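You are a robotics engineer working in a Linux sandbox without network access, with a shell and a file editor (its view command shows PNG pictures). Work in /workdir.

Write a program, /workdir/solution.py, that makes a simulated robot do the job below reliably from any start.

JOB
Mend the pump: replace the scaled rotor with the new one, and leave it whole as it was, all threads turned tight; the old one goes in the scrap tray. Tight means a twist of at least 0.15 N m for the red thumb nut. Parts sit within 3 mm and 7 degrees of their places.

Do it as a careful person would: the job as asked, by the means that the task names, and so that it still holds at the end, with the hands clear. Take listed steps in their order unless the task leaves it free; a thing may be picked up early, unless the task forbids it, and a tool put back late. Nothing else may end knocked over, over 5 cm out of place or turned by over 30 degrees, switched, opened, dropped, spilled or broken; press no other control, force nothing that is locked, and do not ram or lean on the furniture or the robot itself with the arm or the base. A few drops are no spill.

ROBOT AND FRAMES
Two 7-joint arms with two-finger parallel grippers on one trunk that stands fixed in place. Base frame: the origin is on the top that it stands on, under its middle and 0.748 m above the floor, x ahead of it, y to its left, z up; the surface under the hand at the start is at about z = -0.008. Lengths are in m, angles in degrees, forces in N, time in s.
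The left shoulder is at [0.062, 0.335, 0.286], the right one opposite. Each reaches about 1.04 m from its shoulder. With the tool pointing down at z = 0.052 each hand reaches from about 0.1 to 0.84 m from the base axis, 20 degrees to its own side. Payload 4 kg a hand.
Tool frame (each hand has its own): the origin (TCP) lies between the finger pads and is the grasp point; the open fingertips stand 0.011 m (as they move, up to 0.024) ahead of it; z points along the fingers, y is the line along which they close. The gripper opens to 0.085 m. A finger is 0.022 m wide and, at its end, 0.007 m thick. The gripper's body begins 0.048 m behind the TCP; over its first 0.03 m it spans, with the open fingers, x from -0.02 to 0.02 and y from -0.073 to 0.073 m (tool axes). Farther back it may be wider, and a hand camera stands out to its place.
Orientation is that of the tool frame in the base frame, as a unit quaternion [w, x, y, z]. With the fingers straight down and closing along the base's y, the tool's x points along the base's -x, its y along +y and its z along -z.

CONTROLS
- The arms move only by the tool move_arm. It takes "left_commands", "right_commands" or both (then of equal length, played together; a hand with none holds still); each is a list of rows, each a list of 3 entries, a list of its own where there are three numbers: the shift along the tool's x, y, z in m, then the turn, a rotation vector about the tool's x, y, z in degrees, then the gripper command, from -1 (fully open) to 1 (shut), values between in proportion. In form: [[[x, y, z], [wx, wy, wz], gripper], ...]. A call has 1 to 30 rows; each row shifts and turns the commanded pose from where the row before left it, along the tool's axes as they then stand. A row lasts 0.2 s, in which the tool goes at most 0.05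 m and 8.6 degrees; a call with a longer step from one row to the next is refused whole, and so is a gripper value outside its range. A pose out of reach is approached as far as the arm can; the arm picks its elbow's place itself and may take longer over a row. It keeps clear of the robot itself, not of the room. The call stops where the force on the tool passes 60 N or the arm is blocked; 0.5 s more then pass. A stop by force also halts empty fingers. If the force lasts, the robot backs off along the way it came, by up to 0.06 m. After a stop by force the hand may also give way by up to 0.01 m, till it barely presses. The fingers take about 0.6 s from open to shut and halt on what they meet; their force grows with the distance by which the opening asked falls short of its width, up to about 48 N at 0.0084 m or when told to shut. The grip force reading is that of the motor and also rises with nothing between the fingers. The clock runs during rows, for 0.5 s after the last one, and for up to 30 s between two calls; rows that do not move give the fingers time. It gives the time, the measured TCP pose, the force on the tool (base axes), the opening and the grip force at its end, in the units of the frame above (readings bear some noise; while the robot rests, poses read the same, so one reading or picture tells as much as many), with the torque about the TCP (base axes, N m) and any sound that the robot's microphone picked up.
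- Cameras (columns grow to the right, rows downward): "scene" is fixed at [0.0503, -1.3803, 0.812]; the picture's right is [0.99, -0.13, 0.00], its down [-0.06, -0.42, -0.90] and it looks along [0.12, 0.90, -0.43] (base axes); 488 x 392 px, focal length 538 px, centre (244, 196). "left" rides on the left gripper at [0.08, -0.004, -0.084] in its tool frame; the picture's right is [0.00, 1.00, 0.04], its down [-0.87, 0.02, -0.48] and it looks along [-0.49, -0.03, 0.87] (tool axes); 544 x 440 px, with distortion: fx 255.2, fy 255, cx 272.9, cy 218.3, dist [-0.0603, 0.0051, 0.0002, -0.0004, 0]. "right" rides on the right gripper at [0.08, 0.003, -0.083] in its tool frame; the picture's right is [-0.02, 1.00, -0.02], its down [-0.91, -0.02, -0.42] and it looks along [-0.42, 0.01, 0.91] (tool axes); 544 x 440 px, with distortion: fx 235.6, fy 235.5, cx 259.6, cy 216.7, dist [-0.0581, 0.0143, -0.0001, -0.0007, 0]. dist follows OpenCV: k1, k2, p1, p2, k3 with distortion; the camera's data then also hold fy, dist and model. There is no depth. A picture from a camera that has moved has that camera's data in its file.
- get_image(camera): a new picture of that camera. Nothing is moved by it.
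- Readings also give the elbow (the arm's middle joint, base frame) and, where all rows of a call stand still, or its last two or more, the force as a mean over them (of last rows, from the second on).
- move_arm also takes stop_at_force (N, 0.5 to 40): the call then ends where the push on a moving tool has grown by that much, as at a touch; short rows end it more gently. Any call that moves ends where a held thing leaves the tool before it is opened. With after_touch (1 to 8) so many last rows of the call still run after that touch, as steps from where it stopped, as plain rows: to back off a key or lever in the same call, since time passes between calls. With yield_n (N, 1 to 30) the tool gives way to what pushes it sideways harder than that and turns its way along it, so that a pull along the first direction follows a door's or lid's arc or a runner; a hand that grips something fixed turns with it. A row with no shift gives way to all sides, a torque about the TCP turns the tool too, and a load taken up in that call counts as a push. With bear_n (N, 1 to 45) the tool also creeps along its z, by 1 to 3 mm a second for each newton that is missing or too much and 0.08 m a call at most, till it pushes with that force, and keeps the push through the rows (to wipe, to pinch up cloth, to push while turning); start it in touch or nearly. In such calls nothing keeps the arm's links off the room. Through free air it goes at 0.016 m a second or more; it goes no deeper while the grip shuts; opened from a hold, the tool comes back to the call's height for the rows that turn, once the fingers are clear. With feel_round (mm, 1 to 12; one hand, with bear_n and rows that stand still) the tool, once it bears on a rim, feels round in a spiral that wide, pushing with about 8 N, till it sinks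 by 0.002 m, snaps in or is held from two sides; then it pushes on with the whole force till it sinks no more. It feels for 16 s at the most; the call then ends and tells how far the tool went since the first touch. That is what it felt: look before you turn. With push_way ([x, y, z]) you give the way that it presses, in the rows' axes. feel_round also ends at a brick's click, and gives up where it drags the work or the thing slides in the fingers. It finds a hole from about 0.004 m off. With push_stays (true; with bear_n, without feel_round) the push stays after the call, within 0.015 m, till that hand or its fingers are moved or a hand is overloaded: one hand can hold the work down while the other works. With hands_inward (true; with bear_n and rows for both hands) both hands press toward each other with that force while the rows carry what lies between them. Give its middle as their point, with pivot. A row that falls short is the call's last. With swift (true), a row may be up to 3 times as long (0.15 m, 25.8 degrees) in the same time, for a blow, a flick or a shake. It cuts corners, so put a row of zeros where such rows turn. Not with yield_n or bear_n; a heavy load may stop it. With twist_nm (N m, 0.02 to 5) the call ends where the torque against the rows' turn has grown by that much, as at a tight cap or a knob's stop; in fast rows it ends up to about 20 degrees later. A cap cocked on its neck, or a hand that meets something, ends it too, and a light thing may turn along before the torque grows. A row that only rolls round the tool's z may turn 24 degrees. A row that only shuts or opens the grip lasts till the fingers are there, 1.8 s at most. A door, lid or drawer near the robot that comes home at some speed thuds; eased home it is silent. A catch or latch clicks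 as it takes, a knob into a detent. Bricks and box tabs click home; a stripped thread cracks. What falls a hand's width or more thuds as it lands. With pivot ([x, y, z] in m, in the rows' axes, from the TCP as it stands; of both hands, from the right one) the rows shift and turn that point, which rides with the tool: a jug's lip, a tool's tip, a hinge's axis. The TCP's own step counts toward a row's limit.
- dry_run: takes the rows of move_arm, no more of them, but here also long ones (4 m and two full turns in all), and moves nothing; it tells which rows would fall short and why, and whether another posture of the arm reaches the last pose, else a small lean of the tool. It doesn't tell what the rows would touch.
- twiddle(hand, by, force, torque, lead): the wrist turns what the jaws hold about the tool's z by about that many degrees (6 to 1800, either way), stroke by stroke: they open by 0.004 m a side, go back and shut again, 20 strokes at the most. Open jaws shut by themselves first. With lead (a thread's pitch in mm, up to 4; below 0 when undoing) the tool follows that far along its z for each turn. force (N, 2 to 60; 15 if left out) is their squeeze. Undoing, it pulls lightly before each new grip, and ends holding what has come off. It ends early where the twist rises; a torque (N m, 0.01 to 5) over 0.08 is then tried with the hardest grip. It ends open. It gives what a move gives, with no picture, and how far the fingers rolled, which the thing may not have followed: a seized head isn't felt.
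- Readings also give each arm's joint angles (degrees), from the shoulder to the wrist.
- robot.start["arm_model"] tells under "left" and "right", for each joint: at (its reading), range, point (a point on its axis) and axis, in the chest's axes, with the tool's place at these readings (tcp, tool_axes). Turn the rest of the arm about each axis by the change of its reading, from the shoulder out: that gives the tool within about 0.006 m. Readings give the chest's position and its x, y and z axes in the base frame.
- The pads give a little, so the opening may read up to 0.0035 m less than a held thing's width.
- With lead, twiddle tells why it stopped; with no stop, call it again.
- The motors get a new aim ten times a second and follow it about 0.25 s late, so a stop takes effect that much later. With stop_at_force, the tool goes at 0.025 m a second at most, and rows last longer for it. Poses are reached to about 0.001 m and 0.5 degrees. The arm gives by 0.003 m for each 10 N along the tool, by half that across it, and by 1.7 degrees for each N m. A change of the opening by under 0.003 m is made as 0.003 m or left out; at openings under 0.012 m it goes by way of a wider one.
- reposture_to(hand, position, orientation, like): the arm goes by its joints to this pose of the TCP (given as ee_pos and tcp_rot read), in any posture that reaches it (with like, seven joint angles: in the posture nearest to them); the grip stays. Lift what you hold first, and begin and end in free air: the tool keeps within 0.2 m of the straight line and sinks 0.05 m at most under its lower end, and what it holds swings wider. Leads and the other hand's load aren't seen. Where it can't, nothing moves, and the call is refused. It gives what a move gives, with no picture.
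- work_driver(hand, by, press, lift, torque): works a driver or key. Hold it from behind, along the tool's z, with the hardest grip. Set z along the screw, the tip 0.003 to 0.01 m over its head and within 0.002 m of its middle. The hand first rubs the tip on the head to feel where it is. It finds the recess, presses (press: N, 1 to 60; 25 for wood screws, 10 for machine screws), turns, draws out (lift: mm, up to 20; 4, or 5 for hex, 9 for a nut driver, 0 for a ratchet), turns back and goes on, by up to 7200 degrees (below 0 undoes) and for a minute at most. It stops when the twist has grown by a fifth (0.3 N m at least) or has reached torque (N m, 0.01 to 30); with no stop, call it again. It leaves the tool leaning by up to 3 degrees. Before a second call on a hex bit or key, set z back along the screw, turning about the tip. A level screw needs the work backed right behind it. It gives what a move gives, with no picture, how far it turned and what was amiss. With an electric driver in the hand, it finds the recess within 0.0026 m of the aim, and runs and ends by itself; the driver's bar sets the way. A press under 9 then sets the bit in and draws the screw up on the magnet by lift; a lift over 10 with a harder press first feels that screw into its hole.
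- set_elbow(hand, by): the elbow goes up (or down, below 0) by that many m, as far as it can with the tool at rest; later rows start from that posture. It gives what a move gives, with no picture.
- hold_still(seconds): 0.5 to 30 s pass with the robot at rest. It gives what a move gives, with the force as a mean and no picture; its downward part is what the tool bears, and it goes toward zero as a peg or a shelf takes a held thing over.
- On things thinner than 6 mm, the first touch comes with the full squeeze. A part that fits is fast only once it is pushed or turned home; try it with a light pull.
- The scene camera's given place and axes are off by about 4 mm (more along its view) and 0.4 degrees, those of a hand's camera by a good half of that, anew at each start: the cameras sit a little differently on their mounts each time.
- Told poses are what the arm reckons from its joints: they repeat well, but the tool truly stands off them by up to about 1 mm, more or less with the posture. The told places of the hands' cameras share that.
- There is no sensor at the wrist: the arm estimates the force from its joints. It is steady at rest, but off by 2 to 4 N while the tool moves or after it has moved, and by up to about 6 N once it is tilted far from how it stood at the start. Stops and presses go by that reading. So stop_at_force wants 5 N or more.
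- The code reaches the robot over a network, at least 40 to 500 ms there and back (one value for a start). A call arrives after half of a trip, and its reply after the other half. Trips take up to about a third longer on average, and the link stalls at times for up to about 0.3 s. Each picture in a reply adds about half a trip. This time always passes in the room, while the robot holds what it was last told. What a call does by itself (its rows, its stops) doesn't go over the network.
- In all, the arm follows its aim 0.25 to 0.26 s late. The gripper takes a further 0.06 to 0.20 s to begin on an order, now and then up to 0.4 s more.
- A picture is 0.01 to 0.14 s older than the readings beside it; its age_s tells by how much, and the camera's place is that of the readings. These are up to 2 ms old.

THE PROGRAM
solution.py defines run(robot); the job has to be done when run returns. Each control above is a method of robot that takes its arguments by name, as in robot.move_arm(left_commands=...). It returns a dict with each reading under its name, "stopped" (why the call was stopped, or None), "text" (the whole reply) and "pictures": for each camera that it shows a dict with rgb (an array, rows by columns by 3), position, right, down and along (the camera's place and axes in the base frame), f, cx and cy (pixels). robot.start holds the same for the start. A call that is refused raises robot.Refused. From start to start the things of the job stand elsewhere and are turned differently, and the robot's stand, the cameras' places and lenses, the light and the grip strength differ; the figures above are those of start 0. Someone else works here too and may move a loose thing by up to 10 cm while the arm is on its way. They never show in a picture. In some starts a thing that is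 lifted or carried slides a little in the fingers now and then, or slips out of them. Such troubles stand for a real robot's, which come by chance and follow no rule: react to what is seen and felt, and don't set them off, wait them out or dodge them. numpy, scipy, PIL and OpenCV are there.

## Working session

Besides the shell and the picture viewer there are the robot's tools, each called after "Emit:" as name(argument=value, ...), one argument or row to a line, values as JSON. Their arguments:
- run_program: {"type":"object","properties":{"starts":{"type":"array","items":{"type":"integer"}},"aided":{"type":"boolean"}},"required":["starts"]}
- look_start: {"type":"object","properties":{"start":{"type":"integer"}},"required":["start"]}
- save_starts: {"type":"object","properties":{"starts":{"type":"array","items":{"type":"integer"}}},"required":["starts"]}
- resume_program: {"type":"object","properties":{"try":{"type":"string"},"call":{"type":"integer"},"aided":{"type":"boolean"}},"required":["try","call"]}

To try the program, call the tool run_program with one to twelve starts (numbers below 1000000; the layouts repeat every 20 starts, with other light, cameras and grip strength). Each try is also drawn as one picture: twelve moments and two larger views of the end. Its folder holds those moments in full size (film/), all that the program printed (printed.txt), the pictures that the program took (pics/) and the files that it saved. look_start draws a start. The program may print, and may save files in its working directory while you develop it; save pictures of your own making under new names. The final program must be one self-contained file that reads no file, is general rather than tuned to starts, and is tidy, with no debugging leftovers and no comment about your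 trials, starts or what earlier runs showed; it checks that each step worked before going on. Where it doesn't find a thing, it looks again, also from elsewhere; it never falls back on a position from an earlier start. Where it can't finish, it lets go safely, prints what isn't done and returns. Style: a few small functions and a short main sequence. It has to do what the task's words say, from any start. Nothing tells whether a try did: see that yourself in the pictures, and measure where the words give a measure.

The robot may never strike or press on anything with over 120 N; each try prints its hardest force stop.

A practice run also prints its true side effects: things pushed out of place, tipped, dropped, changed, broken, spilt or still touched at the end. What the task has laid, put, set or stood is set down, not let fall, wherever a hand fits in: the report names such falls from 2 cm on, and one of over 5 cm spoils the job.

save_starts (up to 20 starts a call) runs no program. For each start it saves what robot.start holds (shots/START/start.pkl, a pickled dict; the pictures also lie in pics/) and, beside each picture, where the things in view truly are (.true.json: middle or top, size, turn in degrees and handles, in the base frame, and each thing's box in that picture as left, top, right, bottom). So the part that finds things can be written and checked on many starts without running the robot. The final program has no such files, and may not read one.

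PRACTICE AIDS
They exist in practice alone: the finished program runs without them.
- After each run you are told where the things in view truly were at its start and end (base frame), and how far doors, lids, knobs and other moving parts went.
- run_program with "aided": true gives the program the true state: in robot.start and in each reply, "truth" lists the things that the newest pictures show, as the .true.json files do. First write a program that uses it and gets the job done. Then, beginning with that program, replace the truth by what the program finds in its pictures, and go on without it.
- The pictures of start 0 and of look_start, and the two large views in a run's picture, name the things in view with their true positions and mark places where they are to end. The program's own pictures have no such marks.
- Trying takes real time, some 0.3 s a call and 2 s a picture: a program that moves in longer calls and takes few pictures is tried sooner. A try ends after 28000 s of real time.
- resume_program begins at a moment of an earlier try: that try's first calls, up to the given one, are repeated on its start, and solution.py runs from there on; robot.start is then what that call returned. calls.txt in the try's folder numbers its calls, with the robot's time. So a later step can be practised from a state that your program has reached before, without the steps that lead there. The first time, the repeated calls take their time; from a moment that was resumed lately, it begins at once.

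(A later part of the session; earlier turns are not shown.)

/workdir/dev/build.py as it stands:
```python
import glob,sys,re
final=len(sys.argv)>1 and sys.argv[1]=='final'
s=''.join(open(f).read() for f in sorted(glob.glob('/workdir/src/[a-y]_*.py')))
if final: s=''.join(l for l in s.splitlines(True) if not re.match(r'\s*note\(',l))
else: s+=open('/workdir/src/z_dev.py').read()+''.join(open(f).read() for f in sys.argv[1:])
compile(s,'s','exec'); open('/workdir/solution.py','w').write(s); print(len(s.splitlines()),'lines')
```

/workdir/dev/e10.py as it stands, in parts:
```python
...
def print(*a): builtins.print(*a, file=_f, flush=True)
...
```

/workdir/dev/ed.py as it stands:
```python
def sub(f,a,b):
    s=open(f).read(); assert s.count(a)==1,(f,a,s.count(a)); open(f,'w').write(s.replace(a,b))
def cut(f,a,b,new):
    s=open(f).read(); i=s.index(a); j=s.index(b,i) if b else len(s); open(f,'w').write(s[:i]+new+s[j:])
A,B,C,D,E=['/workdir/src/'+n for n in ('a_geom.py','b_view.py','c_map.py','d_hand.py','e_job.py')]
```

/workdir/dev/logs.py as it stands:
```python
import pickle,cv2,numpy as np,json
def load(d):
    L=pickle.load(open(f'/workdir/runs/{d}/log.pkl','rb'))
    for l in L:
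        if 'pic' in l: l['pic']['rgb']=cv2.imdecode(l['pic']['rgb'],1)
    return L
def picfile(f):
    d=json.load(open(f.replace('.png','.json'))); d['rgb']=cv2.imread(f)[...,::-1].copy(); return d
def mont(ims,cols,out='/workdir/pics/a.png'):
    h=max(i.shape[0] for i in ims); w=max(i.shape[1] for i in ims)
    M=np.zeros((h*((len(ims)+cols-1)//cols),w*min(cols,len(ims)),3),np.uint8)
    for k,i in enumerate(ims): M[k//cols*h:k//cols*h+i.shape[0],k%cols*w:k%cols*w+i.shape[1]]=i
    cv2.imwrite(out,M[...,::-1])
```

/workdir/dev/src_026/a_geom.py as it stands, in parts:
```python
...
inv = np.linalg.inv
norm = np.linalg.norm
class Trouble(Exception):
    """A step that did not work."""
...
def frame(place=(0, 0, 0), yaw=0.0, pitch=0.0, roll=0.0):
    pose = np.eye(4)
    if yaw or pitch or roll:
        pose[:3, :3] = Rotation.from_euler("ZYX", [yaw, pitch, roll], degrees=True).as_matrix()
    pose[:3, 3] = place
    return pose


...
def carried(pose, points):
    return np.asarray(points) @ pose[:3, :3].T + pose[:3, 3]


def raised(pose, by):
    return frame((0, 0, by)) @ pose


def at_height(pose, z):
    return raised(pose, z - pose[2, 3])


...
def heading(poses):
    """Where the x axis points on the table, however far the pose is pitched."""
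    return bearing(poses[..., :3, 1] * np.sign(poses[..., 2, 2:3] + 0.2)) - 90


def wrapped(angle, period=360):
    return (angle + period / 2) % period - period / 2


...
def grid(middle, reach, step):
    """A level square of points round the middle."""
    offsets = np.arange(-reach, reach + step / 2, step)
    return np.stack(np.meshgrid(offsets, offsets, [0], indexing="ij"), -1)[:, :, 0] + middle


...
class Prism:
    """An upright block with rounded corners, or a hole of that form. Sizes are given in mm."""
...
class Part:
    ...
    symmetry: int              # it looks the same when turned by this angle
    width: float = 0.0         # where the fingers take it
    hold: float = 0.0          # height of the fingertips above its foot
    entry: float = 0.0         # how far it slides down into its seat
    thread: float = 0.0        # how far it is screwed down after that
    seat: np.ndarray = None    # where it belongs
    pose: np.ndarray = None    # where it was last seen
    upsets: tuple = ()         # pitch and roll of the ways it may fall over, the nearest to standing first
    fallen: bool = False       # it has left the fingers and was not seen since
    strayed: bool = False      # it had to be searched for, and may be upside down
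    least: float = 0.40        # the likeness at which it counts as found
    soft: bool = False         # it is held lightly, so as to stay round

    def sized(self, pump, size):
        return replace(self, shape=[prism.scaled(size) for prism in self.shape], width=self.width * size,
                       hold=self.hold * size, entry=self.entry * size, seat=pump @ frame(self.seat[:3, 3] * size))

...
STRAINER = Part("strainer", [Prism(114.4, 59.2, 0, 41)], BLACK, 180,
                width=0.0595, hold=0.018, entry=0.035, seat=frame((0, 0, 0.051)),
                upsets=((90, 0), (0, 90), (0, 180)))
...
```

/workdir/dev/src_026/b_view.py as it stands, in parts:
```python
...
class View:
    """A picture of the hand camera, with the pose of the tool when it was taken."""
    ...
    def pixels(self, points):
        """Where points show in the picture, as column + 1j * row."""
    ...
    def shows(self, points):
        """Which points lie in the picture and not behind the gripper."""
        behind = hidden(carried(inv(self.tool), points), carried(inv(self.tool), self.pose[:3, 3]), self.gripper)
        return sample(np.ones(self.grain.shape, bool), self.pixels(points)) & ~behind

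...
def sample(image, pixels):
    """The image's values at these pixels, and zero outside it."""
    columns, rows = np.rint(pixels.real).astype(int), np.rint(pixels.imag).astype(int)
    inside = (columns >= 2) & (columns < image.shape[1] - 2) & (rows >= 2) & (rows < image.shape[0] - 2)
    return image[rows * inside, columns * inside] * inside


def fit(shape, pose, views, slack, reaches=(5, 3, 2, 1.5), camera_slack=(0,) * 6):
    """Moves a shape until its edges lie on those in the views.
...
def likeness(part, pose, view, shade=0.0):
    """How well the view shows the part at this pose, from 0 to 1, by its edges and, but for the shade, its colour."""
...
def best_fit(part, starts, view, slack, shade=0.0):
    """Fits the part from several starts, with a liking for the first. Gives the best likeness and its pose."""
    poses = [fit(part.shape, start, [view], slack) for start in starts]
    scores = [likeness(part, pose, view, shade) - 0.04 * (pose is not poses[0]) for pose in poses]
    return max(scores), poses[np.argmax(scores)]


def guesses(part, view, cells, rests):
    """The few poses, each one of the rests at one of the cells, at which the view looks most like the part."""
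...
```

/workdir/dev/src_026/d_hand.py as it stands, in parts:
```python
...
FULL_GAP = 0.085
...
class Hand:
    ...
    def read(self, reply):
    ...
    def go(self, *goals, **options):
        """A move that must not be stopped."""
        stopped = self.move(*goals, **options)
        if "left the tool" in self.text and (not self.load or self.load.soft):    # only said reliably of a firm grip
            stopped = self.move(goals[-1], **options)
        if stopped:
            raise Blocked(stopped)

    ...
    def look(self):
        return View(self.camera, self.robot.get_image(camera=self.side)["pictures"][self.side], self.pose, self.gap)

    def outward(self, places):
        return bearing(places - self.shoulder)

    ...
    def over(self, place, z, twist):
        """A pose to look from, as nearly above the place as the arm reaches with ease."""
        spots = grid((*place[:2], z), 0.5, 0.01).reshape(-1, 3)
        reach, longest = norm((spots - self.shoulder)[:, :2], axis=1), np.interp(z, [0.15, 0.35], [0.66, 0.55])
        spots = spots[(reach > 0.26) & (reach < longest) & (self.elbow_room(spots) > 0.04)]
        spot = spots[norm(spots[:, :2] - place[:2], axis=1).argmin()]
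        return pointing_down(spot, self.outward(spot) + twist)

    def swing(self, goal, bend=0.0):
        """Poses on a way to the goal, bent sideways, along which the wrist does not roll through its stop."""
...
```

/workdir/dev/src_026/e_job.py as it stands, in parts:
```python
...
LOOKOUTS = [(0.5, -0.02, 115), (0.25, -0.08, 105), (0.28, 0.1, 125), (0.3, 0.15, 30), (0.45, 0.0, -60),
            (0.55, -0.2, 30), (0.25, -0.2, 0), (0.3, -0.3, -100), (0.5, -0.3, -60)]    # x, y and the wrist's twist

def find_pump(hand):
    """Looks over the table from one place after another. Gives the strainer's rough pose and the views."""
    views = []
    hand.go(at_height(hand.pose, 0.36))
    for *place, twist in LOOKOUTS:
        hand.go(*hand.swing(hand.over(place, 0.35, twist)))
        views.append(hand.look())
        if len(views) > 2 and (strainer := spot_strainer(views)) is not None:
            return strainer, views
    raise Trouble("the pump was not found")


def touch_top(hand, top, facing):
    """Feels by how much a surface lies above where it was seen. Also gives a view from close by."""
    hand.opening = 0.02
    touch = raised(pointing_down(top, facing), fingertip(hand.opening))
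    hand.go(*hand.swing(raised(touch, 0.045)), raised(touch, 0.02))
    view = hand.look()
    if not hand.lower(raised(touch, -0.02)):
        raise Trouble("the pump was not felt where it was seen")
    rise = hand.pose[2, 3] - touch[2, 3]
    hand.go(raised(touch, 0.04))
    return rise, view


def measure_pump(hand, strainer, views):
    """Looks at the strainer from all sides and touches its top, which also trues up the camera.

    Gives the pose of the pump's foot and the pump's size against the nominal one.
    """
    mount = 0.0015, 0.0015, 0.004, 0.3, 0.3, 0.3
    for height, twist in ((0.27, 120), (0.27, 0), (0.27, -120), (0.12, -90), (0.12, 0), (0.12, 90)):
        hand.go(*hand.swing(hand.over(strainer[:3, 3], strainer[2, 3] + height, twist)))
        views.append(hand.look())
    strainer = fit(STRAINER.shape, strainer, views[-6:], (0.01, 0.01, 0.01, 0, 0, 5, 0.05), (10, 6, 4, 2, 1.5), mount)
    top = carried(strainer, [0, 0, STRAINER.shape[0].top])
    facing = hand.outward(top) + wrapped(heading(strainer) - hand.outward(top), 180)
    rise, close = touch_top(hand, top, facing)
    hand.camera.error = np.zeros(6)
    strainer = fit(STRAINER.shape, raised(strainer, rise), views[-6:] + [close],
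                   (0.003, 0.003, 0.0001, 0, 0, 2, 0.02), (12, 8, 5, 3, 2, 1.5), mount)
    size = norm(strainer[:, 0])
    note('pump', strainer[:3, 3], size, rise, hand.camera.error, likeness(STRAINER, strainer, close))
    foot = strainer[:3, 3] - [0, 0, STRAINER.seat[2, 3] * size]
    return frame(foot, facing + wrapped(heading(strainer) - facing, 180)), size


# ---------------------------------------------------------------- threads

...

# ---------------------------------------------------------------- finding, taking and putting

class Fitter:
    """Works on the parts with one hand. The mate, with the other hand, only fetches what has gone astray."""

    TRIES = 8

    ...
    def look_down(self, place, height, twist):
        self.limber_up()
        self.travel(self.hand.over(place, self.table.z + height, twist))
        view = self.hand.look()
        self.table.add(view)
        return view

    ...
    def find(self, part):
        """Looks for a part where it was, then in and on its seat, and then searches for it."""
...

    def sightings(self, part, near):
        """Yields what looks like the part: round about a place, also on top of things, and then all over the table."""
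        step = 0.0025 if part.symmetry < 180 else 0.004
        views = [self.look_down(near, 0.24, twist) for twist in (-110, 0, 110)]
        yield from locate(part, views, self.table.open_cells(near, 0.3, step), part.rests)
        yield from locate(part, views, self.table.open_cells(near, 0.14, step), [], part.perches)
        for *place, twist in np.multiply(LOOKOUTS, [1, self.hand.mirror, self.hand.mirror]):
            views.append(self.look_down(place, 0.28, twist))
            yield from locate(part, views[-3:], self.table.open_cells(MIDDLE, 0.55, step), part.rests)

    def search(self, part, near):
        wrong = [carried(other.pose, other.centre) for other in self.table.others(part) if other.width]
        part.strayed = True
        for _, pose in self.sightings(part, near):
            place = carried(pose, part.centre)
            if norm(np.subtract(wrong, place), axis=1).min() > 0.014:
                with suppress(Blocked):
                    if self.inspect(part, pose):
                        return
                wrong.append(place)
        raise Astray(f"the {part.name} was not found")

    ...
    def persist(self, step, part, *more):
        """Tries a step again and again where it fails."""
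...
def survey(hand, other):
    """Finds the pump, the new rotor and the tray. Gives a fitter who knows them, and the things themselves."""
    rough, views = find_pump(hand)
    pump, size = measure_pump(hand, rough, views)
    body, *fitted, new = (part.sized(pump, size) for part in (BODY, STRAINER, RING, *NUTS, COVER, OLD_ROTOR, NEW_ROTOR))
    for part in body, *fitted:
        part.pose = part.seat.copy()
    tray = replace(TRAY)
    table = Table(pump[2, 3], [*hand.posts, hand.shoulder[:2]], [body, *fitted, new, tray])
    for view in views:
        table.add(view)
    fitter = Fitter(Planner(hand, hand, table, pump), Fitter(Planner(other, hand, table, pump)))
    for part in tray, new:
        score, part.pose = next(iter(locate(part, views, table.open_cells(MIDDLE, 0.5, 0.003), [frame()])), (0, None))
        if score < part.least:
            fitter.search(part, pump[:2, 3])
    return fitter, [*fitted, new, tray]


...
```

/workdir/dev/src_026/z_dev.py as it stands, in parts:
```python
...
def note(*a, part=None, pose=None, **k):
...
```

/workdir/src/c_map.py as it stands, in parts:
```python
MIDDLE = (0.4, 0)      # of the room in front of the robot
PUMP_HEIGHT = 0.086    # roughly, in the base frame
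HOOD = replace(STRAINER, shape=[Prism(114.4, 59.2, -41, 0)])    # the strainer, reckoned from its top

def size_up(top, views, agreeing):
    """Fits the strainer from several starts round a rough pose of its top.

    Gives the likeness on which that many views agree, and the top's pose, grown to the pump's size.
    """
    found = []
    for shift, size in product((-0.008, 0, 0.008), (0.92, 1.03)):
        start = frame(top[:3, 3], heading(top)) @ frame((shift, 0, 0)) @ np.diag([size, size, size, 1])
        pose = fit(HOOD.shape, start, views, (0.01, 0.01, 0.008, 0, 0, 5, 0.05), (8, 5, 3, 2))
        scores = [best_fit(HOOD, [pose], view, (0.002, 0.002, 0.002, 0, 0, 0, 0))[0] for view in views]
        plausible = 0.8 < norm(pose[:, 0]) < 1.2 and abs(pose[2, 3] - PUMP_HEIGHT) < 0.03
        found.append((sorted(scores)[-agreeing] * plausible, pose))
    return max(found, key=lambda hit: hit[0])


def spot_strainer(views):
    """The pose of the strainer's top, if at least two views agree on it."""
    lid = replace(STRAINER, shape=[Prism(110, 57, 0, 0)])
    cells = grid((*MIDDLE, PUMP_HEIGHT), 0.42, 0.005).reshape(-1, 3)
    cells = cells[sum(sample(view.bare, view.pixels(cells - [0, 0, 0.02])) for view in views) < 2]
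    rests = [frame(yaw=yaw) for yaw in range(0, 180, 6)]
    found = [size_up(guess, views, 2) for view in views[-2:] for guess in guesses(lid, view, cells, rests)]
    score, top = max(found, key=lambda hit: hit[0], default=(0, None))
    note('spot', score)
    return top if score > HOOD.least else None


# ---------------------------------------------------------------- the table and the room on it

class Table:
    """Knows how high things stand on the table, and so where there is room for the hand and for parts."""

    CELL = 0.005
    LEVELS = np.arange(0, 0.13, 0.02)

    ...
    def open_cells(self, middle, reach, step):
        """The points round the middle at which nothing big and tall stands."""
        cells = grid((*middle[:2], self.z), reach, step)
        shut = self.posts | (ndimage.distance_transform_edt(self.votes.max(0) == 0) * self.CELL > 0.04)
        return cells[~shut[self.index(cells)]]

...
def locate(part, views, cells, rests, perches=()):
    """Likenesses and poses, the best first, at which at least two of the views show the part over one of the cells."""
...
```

```bash
cd /workdir/dev; sed -i 's/^note=lambda.*/import vt; vt.note=lambda *a,**k: SC.append(a[1])/' t21.py
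export OMP_NUM_THREADS=1; (python t21.py 0 > /tmp/a0 2>&1 & python t21.py 1 > /tmp/a1 2>&1; wait); sort /tmp/a0 /tmp/a1 | sed 's/_start/_/; s/  */ /g' | cut -c1-200
```

```text
022_10 3 0.54 [ 1.3 -1.7 -4.6] -0.002 | 0.51 [-1.7 2.8 -1.3] -0.004 | [-0.6 0.2 -0. ] -0.001 [0.68 0.57 0.55 0.64 0.66 0.65 0.69] 5
022_11 5 0.67 [ 0.7 -1.5 1.8] -0.004 | 0.57 [-0.1 -0.5 3.2] -0.021 | [-0.3 -0.6 0. ] +0.007 [0.68 0.55 0.59 0.62 0.61 0.54 0.72] 7
022_12 3 0.6 [-1.4 2.2 -2.6] +0.006 | 0.6 [ 0.9 0.3 -6.8] +0.018 | [ 0.3 0.4 -0. ] +0.004 [0.58 0.66 0.61 0.65 0.67 0.68 0.71] 5
022_13 3 0.58 [-5.9 -0.6 12. ] -0.011 | 0.58 [ 0.6 0. -4.6] +0.054 | [ 0.5 -0. 0. ] +0.007 [0.58 0.56 0.62 0.55 0.59 0.6 0.63] 5
022_14 3 0.66 [-3.1 -1.9 3.9] -0.006 | 0.62 [ 0.1 -0.5 -4.3] +0.023 | [ 0. -0.5 -0. ] +0.003 [0.67 0.45 0.61 0.63 0.45 0.79 0.64] 6
022_15 3 0.64 [ 0.1 -2.6 -2.3] -0.006 | 0.54 [-0.8 -2.1 -2.6] -0.021 | [-0.2 0.3 -0. ] -0.003 [0.67 0.55 0.56 0.64 0.65 0.73 0.73] 6
022_16 3 0.57 [-0.9 -0.7 2. ] +0.005 | 0.54 [-0.2 0.1 -0.2] +0.013 | [0. 0.2 0. ] +0.003 [0.55 0.62 0.65 0.67 0.56 0.58 0.65] 6
022_17 3 0.64 [-1. -1.1 -3.3] +0.001 | 0.58 [-0.8 0.1 -3.1] -0.006 | [-0.5 0.1 -0. ] -0.002 [0.64 0.62 0.65 0.71 0.65 0.62 0.7 ] 5
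022_18 3 0.68 [ 0.7 0.7 -4.6] -0.001 | 0.58 [ 0.9 -0.3 -3.8] +0.000 | [-0. 0.1 -0. ] +0.004 [0.58 0.64 0.66 0.66 0.47 0.64 0.58] 5
022_19 3 0.67 [-0.5 0.8 -0.4] +0.002 | 0.58 [-0. -0.6 -0.5] +0.007 | [-0.2 -0.4 0. ] +0.005 [0.66 0.6 0.63 0.64 0.56 0.67 0.68] 6
023_1 3 0.65 [-1.2 0.1 1. ] -0.005 | 0.63 [-0.2 0.2 -0.9] -0.000 | [-0.2 0.2 0. ] -0.005 [0.45 0.5 0.65 0.72 0.63 0.65 0.69] 5
023_15 3 0.61 [ 0.2 -2.4 -2.5] -0.006 | 0.52 [-0.7 -1.6 -2.7] -0.021 | [-0.4 0.4 -0. ] -0.001 [0.7 0.58 0.55 0.66 0.64 0.76 0.7 ] 6
023_16 3 0.55 [-1.6 -0.8 2.8] -0.001 | 0.51 [-0.3 0.1 -0.3] +0.015 | [0.1 0.2 0. ] +0.006 [0.47 0.63 0.65 0.66 0.54 0.59 0.62] 6
023_18 3 0.67 [ 0.5 0.9 -4.5] -0.002 | 0.59 [ 1. -0.3 -3.7] -0.000 | [ 0.1 0.1 -0. ] +0.004 [0.6 0.39 0.67 0.61 0.56 0.6 0.49] 5
023_2 3 0.58 [ 2.6 -3.2 -3.1] -0.007 | 0.47 [-0.2 0.7 2.2] -0.030 | [-0.3 0.2 0. ] -0.000 [0.67 0.59 0.6 0.7 0.63 0.72 0.72] 6
023_20 3 0.6 [ 2.3 -1.5 -4.9] +0.012 | 0.62 [-0.8 -0.6 6.4] -0.038 | [-0.7 -0.6 0. ] -0.010 [0.62 0.42 0.35 0.64 0.61 0.77 0.68] 6
023_23 3 0.61 [-2.1 1.6 3.9] -0.004 | 0.63 [ 0.9 0.2 -1.6] +0.029 | [0.5 0.2 0. ] +0.005 [0.51 0.66 0.62 0.69 0.65 0.64 0.67] 5
023_25 3 0.69 [ 0.1 -0.7 -4.9] -0.005 | 0.57 [-0.3 1.1 -3.7] -0.013 | [ 0.1 0.6 -0. ] -0.001 [0.69 0.45 0.56 0.61 0.33 0.64 0.65] 6
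023_26 3 0.65 [-2. 0.1 5.3] -0.009 | 0.56 [ 0.3 -0.2 -0.1] +0.011 | [-0.1 -0.1 0. ] +0.000 [0.58 0.49 0.55 0.59 0.42 0.71 0.66] 6
023_27 3 0.53 [-2.1 -0.5 1.2] -0.010 | 0.63 [-0.4 0.3 -1.6] +0.005 | [-0.3 0.2 -0. ] -0.000 [0.63 0.5 0.63 0.65 0.45 0.79 0.72] 6
023_8 3 0.68 [ 2.4 -1. -5.8] -0.001 | 0.59 [-0.1 0.3 0.3] -0.028 | [-0. 0.1 -0. ] -0.005 [0.67 0.6 0.57 0.66 0.61 0.65 0.68] 6
023_9 3 0.66 [ 3.1 2.5 -0.2] +0.003 | 0.54 [1.2 2.7 4.1] -0.001 | [0.4 0.2 0. ] -0.002 [0.56 0.64 0.65 0.68 0.72 0.73 0.71] 6
024_20 3 0.6 [ 2.3 -1.5 -4.9] +0.012 | 0.63 [-0.5 1.2 5.8] -0.018 | [-0.6 -0.5 0. ] -0.009 [0.61 0.47 0.37 0.68 0.63 0.76 0.7 ] 6
024_22 3 0.64 [-1.2 -1.4 2.1] -0.004 | 0.64 [-0.3 -0. 1.2] +0.004 | [-0.1 -0.4 0. ] +0.008 [0.69 0.63 0.6 0.62 0.59 0.72 0.74] 6
024_28 3 0.71 [ 0.3 -1.3 -0.8] -0.002 | 0.62 [-0. -0.5 2.4] -0.012 | [ 0.2 -0.9 0. ] -0.001 [0.64 0.62 0.6 0.6 0.64 0.68 0.69] 6
024_30 3 0.64 [-0.8 -2.2 1.6] -0.008 | 0.63 [-0.2 -0.8 -2. ] +0.014 | [-0. -0.9 -0. ] +0.003 [0.66 0.64 0.56 0.69 0.65 0.73 0.72] 5
024_32 3 0.62 [ 3. 0.4 -6. ] -0.000 | 0.57 [ 1.3 -0.6 -2.4] -0.021 | [ 0.3 -0.6 -0. ] +0.001 [0.56 0.66 0.55 0.65 0.69 0.75 0.69] 6
024_33 3 0.69 [ 0.5 -1.7 -3.7] -0.004 | 0.65 [-0.1 -0.9 -0.5] -0.015 | [-0.2 -0.8 -0. ] -0.002 [0.65 0.65 0.61 0.66 0.44 0.67 0.66] 6
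024_34 3 0.61 [ 1.4 -2. -0.3] +0.002 | 0.57 [ 0.2 1.3 -1.2] +0.015 | [ 0.9 -0.2 -0. ] +0.005 [0.62 0.41 0.65 0.58 0.49 0.63 0.57] 5
024_35 3 0.64 [ 0.5 -1.6 0.5] -0.007 | 0.59 [-0.1 -0.4 1.7] -0.021 | [0.2 0.2 0. ] -0.001 [0.69 0.66 0.55 0.7 0.63 0.72 0.72] 6
024_36 3 0.52 [-5.2 -2.4 0.9] -0.004 | 0.53 [ 1.7 -0.5 -4.9] +0.003 | [ 0.1 -0.1 -0. ] +0.003 [0.5 0.57 0.61 0.63 0.54 0.52 0.61] 5
024_37 3 0.63 [ 1.6 1.9 -3.7] -0.002 | 0.6 [ 1.7 0.4 -3.2] -0.001 | [ 1. 0.8 -0. ] +0.002 [0.42 0.56 0.67 0.72 0.6 0.66 0.53] 5
024_38 3 0.62 [-0.7 -1.6 -0.3] -0.003 | 0.51 [-0.8 0.6 -0.5] +0.003 | [ 0.4 0.4 -0. ] +0.006 [0.57 0.57 0.69 0.65 0.62 0.64 0.64] 5
024_39 3 0.63 [-0.3 -4.2 -3.7] -0.003 | 0.47 [-0.8 1.4 -1.3] -0.000 | [ 0.1 -0.4 -0. ] +0.005 [0.63 0.59 0.58 0.62 0.54 0.64 0.71] 6
025_31 3 0.65 [-1.6 -3. -1. ] +0.008 | 0.65 [-0.3 0.4 -0.5] +0.002 | [ 0.1 -0.5 0. ] +0.004 [0.67 0.58 0.6 0.67 0.67 0.66 0.71] 6
025_40 3 0.59 [-1.7 -0.7 3.7] -0.004 | 0.63 [-0.5 0.1 -1.5] +0.013 | [-0.5 0.1 -0. ] +0.000 [0.63 0.51 0.34 0.65 0.69 0.78 0.71] 5
025_41 3 0.63 [-0.5 -1. -0.5] -0.005 | 0.58 [ 0.1 -0.3 -1.8] +0.004 | [ 0.5 -0.1 0. ] -0.000 [0.61 0.58 0.66 0.7 0.58 0.6 0.58] 5
025_42 3 0.55 [-0.8 -0.9 5.8] -0.003 | 0.65 [-0.2 -0. 5.4] +0.000 | [-0.1 -0.1 0. ] +0.004 [0.7 0.55 0.65 0.57 0.68 0.64 0.72] 6
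025_43 4 0.62 [1.1 3.2 7.3] -0.015 | 0.49 [-2.6 1.2 0.9] +0.014 | [0.5 0.3 0. ] +0.004 [0.46 0.53 0.61 0.58 0.55 0.64 0.62] 6
025_44 4 0.67 [ 0.7 -1.1 -0. ] -0.003 | 0.63 [-0.1 0.2 2.4] -0.021 | [-0.1 0.2 0. ] -0.002 [0.65 0.6 0.59 0.64 0.64 0.72 0.7 ] 6
025_45 3 0.68 [ 1.1 0.7 -1.8] +0.001 | 0.45 [-0.4 0.3 2.5] -0.028 | [-0.4 0.3 0. ] -0.002 [0.69 0.43 0.63 0.69 0.41 0.7 0.71] 6
025_46 3 0.68 [ 3.5 -3.8 -5.1] -0.001 | 0.52 [-0.4 0.9 2.1] -0.024 | [ 0.5 -0.9 0. ] -0.005 [0.62 0.58 0.56 0.69 0.58 0.63 0.6 ] 6
025_47 3 0.65 [ 0.6 2.2 -1.6] +0.001 | 0.51 [ 0.5 0.3 -0.4] -0.005 | [0.1 0.4 0. ] +0.000 [0.67 0.46 0.29 0.69 0.41 0.66 0.7 ] 6
025_48 4 0.67 [-1.8 -4. -2.9] -0.010 | 0.44 [-1.2 2.3 -3.3] -0.000 | [ 0.4 0.4 -0. ] -0.003 [0.64 0.59 0.65 0.59 0.62 0.71 0.69] 6
025_49 3 0.65 [-0.2 -0.3 -0.3] -0.004 | 0.66 [0.1 0.5 0.8] -0.007 | [0.5 0.3 0. ] -0.001 [0.56 0.52 0.68 0.66 0.51 0.72 0.7 ] 6
025_57 3 0.63 [0.5 2.2 4.7] +0.002 | 0.62 [ 1.4 -0.3 1.6] +0.013 | [-0. 0.1 0. ] +0.001 [0.43 0.62 0.66 0.76 0.61 0.68 0.65] 5
026_50 3 0.62 [ 2.1 1.5 -0.8] +0.001 | 0.64 [0.7 0.6 3.5] -0.013 | [0.2 0. 0. ] -0.004 [0.66 0.59 0.55 0.66 0.66 0.74 0.72] 5
026_52 3 0.66 [-1.4 -0.3 2.4] +0.003 | 0.6 [-1.4 0.1 2.1] -0.000 | [ 0.1 -0. 0. ] +0.001 [0.55 0.62 0.6 0.6 0.67 0.72 0.74] 5
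026_53 3 0.69 [-2.3 -1.5 1.2] -0.007 | 0.64 [-0.3 -0.8 -1.6] +0.010 | [-0.2 -0.7 0. ] +0.003 [0.63 0.62 0.61 0.64 0.66 0.67 0.64] 6
026_54 3 0.64 [-1. -1.4 -3.6] +0.005 | 0.62 [-0.9 -0.3 0.2] -0.015 | [-0.9 -0.2 -0. ] +0.003 [0.7 0.53 0.62 0.65 0.57 0.79 0.7 ] 6
026_55 3 0.59 [-5. 0.5 1.7] -0.003 | 0.5 [-0.2 -0.1 -6.8] +0.044 | [-0.6 -0.1 -0. ] +0.004 [0.67 0.4 0.56 0.61 0.35 0.75 0.69] 6
026_56 3 0.59 [-0.9 -2. 0. ] -0.006 | 0.59 [-0.7 -0.6 0.4] -0.004 | [-0.6 -0.6 0. ] +0.003 [0.52 0.57 0.62 0.63 0.6 0.62 0.62] 5
026_58 3 0.72 [-0.9 -0.9 0.7] -0.003 | 0.61 [-1.9 0.1 3.5] -0.021 | [-0.2 0. 0. ] +0.001 [0.58 0.64 0.67 0.66 0.63 0.65 0.67] 6
026_59 3 0.6 [-2.5 2. 4.7] -0.010 | 0.62 [ 1.1 -1.2 -4.4] +0.030 | [ 1. 0.4 -0. ] +0.007 [0.66 0.49 0.62 0.61 0.61 0.67 0.7 ] 6
026_62 3 0.51 [-1.7 -1. 0.2] -0.004 | 0.55 [-0.6 -1.6 -0.9] +0.005 | [-0.6 -1.4 -0. ] +0.004 [0.65 0.5 0.59 0.55 0.66 0.64 0.71] 6
026_64 4 0.66 [ 0.4 -1.8 -1.3] -0.007 | 0.66 [-0.1 -0.4 -0.2] -0.017 | [-0.3 -0.3 -0. ] +0.001 [0.65 0.65 0.62 0.7 0.67 0.75 0.76] 7
026_67 3 0.61 [-2.3 1. -3. ] -0.006 | 0.58 [-0.1 0.3 -4.4] -0.001 | [-0.2 0.4 -0. ] -0.001 [0.67 0.47 0.58 0.64 0.42 0.72 0.71] 6
026_71 4 0.64 [-2.6 1. 0.9] +0.015 | 0.65 [-0.6 0.3 0.5] +0.020 | [-0.5 0.4 0. ] +0.010 [0.73 0.6 0.63 0.71 0.67 0.74 0.75] 7
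```

```bash
cd /workdir && PYTHONPATH=dev python - <<'EOF'
from ed import *
cut(C,'def size_up(top, views, agreeing):','# ---------------------------------------------------------------- the table and the room on it','''def spot_strainer(views):
    """The pose of the strainer's top, grown to the pump's size, if at least two views agree on it."""
    lid = replace(STRAINER, shape=[Prism(110, 57, 0, 0)])
    cells = grid((*MIDDLE, PUMP_HEIGHT), 0.42, 0.005).reshape(-1, 3)
    cells = cells[sum(sample(view.bare, view.pixels(cells - [0, 0, 0.02])) for view in views) < 2]
    rests = [frame(yaw=yaw) for yaw in range(0, 180, 6)]
    rough = [guess for view in views[-2:] for guess in guesses(lid, view, cells, rests)]
    best, found = HOOD.least, None
    for guess, shift, size in product(rough, (-0.008, 0, 0.008), (0.92, 1.03)):
        start = guess @ frame((shift, 0, 0)) @ np.diag([size, size, size, 1])
        pose = fit(HOOD.shape, start, views, (0.01, 0.01, 0.008, 0, 0, 5, 0.05), (8, 5, 3, 2))
        score = sorted(best_fit(HOOD, [pose], view, (0.002, 0.002, 0.002, 0, 0, 0, 0))[0] for view in views)[-2]
        if score > best and 0.8 < norm(pose[:, 0]) < 1.2 and abs(pose[2, 3] - PUMP_HEIGHT) < 0.03:
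            best, found = score, pose
    note('spot', best)
    return found


''')
cut(E,'def find_pump(hand):','def touch_top(','')
cut(E,'def measure_pump(hand, strainer, views):','# ---------------------------------------------------------------- threads','''def measure_pump(hand, top, views):
    """Looks at the strainer from all sides and touches its top, which also trues up the camera.

    Gives the pose of the pump's foot and the pump's size against the nominal one.
    """
    mount = 0.0015, 0.0015, 0.004, 0.3, 0.3, 0.3
    for height, twist in ((0.23, 120), (0.23, 0), (0.23, -120), (0.08, -90), (0.08, 0), (0.08, 90)):
        hand.go(*hand.swing(hand.over(top[:3, 3], top[2, 3] + height, twist)))
        views.append(hand.look())
    top = fit(HOOD.shape, top, views[-6:], (0.01, 0.01, 0.01, 0, 0, 5, 0.02), (10, 6, 4, 2, 1.5), mount)
    facing = hand.outward(top[:3, 3]) + wrapped(heading(top) - hand.outward(top[:3, 3]), 180)
    rise, close = touch_top(hand, top[:3, 3], facing)
    hand.camera.error, near = np.zeros(6), [*views[-6:], close]
    top = fit(HOOD.shape, raised(top, rise), near, (0.003, 0.003, 0.0001, 0, 0, 2, 0.02), (12, 8, 5, 3, 2, 1.5), mount)
    note('pump', top[:3, 3], norm(top[:, 0]), rise, hand.camera.error, np.median([likeness(HOOD, top, view) for view in near]))
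    if np.median([likeness(HOOD, top, view) for view in near]) < 1.2 * HOOD.least:
        raise Trouble("the views of the pump do not agree")
    foot = carried(top, [0, 0, HOOD.shape[0].bottom - STRAINER.seat[2, 3]])
    return frame(foot, facing + wrapped(heading(top) - facing, 180)), norm(top[:, 0])


def find_pump(hand):
    """Looks over the table from one place after another. Gives the pump's pose, its size, and all the views."""
    views = []
    for *place, twist in LOOKOUTS:
        hand.camera.error, hand.opening = np.zeros(6), FULL_GAP
        hand.go(at_height(hand.pose, 0.35))
        hand.go(*hand.swing(hand.over(place, 0.35, twist)))
        views.append(hand.look())
        if len(views) > 2 and (top := spot_strainer(views)) is not None:
            with suppress(Trouble):
                return *measure_pump(hand, top, views), views
    raise Trouble("the pump was not found")


''')
EOF
cd dev; python - <<'EOF'
import glob,json,numpy as np
for s in range(20):
    T={}
    for k in (s,s+20):
        for f in glob.glob(f'/workdir/shots/{k}/pics/*.true.json')+glob.glob(f'/workdir/shots/{k}/*.true.json'):
            d=json.load(open(f)); d=d if isinstance(d,list) else d.get('things',d)
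            for t in d:
                if 'centre' in t: T.setdefault(t['name'],t['centre'][:2])
    print(s,{k:v for k,v in T.items() if any(w in k for w in ('new','tray','strainer'))})
EOF
```

```text
0 {'new rotor': [0.306, 0.306], 'pump strainer': [0.224, 0.139], 'scrap tray': [0.301, -0.157]}
1 {'new rotor': [0.418, -0.077], 'pump strainer': [0.5, 0.039], 'scrap tray': [0.756, -0.063]}
2 {'new rotor': [0.277, 0.37], 'pump strainer': [0.329, 0.065], 'scrap tray': [0.326, -0.281]}
3 {'new rotor': [0.243, 0.091], 'pump strainer': [0.552, -0.001]}
4 {'new rotor': [0.149, 0.258], 'pump strainer': [0.305, 0.108], 'scrap tray': [0.294, -0.214]}
5 {'new rotor': [0.174, 0.18], 'pump strainer': [0.25, 0.065], 'scrap tray': [0.118, -0.16]}
6 {'new rotor': [0.186, 0.145], 'pump strainer': [0.268, 0.146], 'scrap tray': [0.192, -0.118]}
7 {'new rotor': [0.2, 0.254], 'pump strainer': [0.304, 0.086], 'scrap tray': [0.21, -0.265]}
8 {'new rotor': [0.18, 0.152], 'pump strainer': [0.276, 0.112], 'scrap tray': [0.207, -0.235]}
9 {'new rotor': [0.329, 0.073], 'pump strainer': [0.243, 0.189], 'scrap tray': [0.302, -0.119]}
10 {'new rotor': [0.268, 0.187], 'pump strainer': [0.239, 0.047], 'scrap tray': [0.368, -0.209]}
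11 {}
12 {'new rotor': [0.558, 0.093], 'pump strainer': [0.49, -0.003], 'scrap tray': [0.265, 0.045]}
13 {'new rotor': [0.374, 0.192], 'pump strainer': [0.298, 0.125], 'scrap tray': [0.264, -0.166]}
14 {'new rotor': [0.345, 0.064], 'pump strainer': [0.235, 0.106], 'scrap tray': [0.27, -0.208]}
15 {'new rotor': [0.338, 0.157], 'pump strainer': [0.291, 0.046], 'scrap tray': [0.182, -0.004]}
16 {'new rotor': [0.351, -0.1], 'pump strainer': [0.487, 0.028], 'scrap tray': [0.653, 0.025]}
17 {'new rotor': [0.672, 0.064], 'pump strainer': [0.499, 0.043]}
18 {'new rotor': [0.223, 0.055], 'pump strainer': [0.343, -0.013], 'scrap tray': [0.606, -0.049]}
19 {'new rotor': [0.426, 0.213], 'pump strainer': [0.288, 0.067], 'scrap tray': [0.297, -0.103]}
```

```bash
cd /workdir/dev; cat > t22.py <<'EOF'
from vt import *
import copy
class R: pass
r=R(); r.start=pickle.load(open('/workdir/shots/2/start.pkl','rb'))
h=Hand(r,'right'); base=View(h.camera,r.start['pictures']['right'],h.pose,0.085); rel=inv(h.pose)@base.told
def view(tool):
    v=copy.copy(base); v.tool=tool; v.told=tool@rel; return v
cells=grid((0.4,0,0.02),0.6,0.01)
def seen(tool):
    v=view(tool); c=cells.reshape(-1,3); d=c-v.pose[:3,3]
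    return (v.shows(c)&(norm(d[:,:2],axis=1)<1.1*-d[:,2])).reshape(cells.shape[:2])
def draw(ok):
    im=np.dstack([np.clip(ok*70+(ok>0)*60,0,255)]*3).astype(np.uint8)[::-1,::-1]; im=cv2.resize(im,None,fx=4,fy=4,interpolation=0)
    P=lambda x,y:(int((0.6-y)*400),int((1.0-x)*400))
    for p in [(0,0),(.06,.335),(.06,-.335)]: cv2.circle(im,P(*p),20,(0,0,255),2)
    for p in [(.277,.37),(.306,.306),(.149,.258),(.672,.064),(.756,-.063),(.118,-.16),(.326,-.281)]: cv2.circle(im,P(*p),4,(255,0,0),-1)
    return im
ims=[]
S=[seen(h.over(p,0.28,t)) for *p,t in LOOKOUTS]
ims.append(draw(sum((sum(S[max(0,i-2):i+1])>=2)*1 for i in range(1,len(S)))))
ims.append(draw(1*(sum(seen(h.over((.35,0),0.24,t)) for t in (-110,0,110))>=2)))
for H,tw,PL in [(0.24,(-110,0,110),[(.27,.3),(.55,.1),(.3,-.1),(.6,-.3),(.3,-.45)]),(0.28,(-125,0,125),[(.27,.3),(.55,.1),(.3,-.1),(.6,-.3),(.3,-.45)]),(0.28,(-135,-45,45,135),[(.27,.3),(.55,.1),(.3,-.1),(.6,-.3),(.3,-.45)]),(0.28,(-120,-40,40,120),[(.25,.3),(.6,.1),(.3,-.1),(.5,-.4)])]:
    ims.append(draw(sum(1*(sum(seen(h.over(p,H,t)) for t in tw)>=2) for p in PL)))
    print([h.over(p,H,0)[:2,3] for p in PL])
mont(ims,3)
EOF
python t22.py
```

```text
[array([0.26, 0.24]), array([0.51, 0.07]), array([ 0.3, -0.1]), array([ 0.6, -0.3]), array([ 0.3 , -0.45])]
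[array([0.25, 0.22]), array([0.5 , 0.05]), array([ 0.3, -0.1]), array([ 0.6, -0.3]), array([ 0.3 , -0.45])]
[array([0.25, 0.22]), array([0.5 , 0.05]), array([ 0.3, -0.1]), array([ 0.6, -0.3]), array([ 0.3 , -0.45])]
[array([0.25, 0.22]), array([0.52, 0.03]), array([ 0.3, -0.1]), array([ 0.5, -0.4])]
```

View /workdir/pics/a.png

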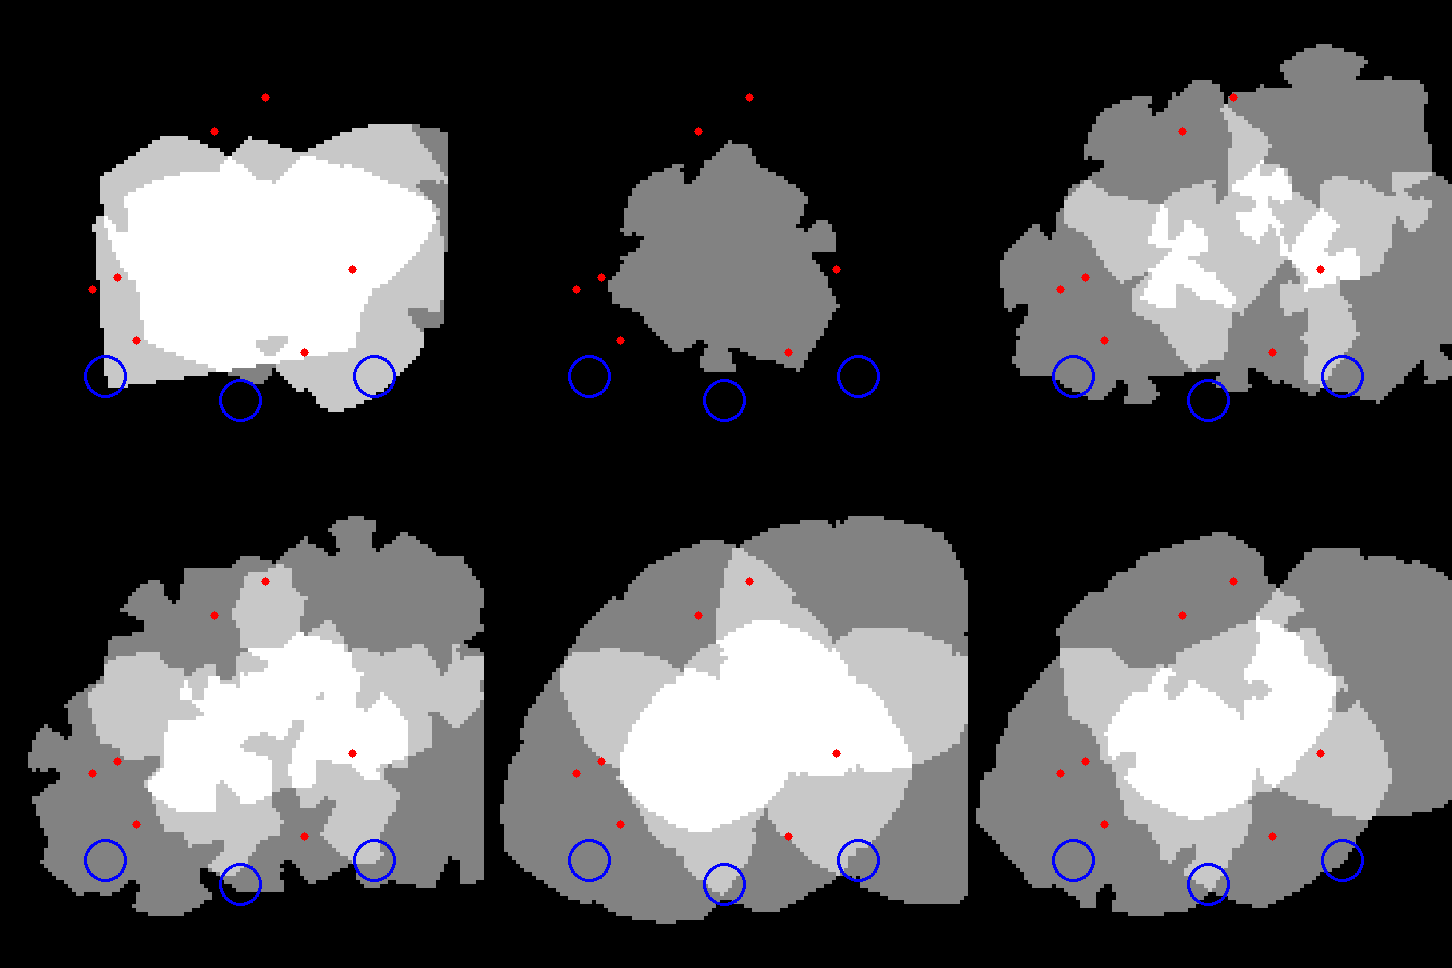

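```bash
cd /workdir && PYTHONPATH=dev python - <<'EOF'
from ed import *
cut(E,'    def sightings(self, part, near):','    def search(self, part, near):','''    def sightings(self, part, near):
        """Yields what looks like the part: round about a place, also on top of things, and then all over the table."""
        step = 0.0025 if part.symmetry < 180 else 0.004
        for place in near, *np.multiply(SEARCH_PLACES, [1, self.hand.mirror]):
            views = [self.look_down(place, 0.25, twist) for twist in (-135, -45, 45, 135)]
            yield from locate(part, views, self.table.open_cells(self.hand.pose[:3, 3], 0.36, step), part.rests)
            if place is near:
                yield from locate(part, views, self.table.open_cells(near, 0.14, step), [], part.perches)

''')
sub(E,'''# ---------------------------------------------------------------- finding, taking and putting

''','''# ---------------------------------------------------------------- finding, taking and putting

SEARCH_PLACES = [(0.27, 0.3), (0.55, 0.1), (0.3, -0.1), (0.6, -0.3), (0.3, -0.45)]    # their views cover the table


''')
cut(E,'    rough, views = find_pump(hand)','    body, *fitted','''    pump, size, views = find_pump(hand)
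''')
cut(E,'        score, part.pose = next(iter(locate','    return fitter, [*fitted','''        score, part.pose = next(iter(locate(part, views, table.open_cells(MIDDLE, 0.5, 0.003), [frame()])), (0, pump))
        part.lost = score < part.least
    if tray.lost:
        fitter.find(tray)
    if new.lost:
        fitter.persist(fitter.find, new)
''')
sub(A,"    fallen: bool = False       # it has left the fingers and was not seen since","    lost: bool = False         # it is not expected to be there")
import re
for f in (C,E):
    s=open(f).read(); s=re.sub(r'\.fallen\b','.lost',s); open(f,'w').write(s)
EOF
grep -n "fallen\|\.lost" src/*.py dev/drop.py | cut -c1-170; python dev/build.py
```

```text
src/c_map.py:49:        return [other for other in self.parts if other is not part and other.pose is not None and not other.lost]
src/e_job.py:239:        part.pose, part.lost = pose, False
src/e_job.py:245:        if not part.lost and self.sees(part, self.look_down(last[:3, 3], 0.17, 0)):
src/e_job.py:282:            part.pose, part.lost = found[0][1], False
src/e_job.py:375:            part.lost = not (self.sees_load() or hand.gap > hand.opening + 0.004)
src/e_job.py:377:            if not part.lost:
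src/e_job.py:429:        """Stands the part in a free place. From one that has fallen over, that can take several grips."""
src/e_job.py:535:        part.lost = score < part.least
src/e_job.py:536:    if tray.lost:
src/e_job.py:538:    if new.lost:
1336 lines
```

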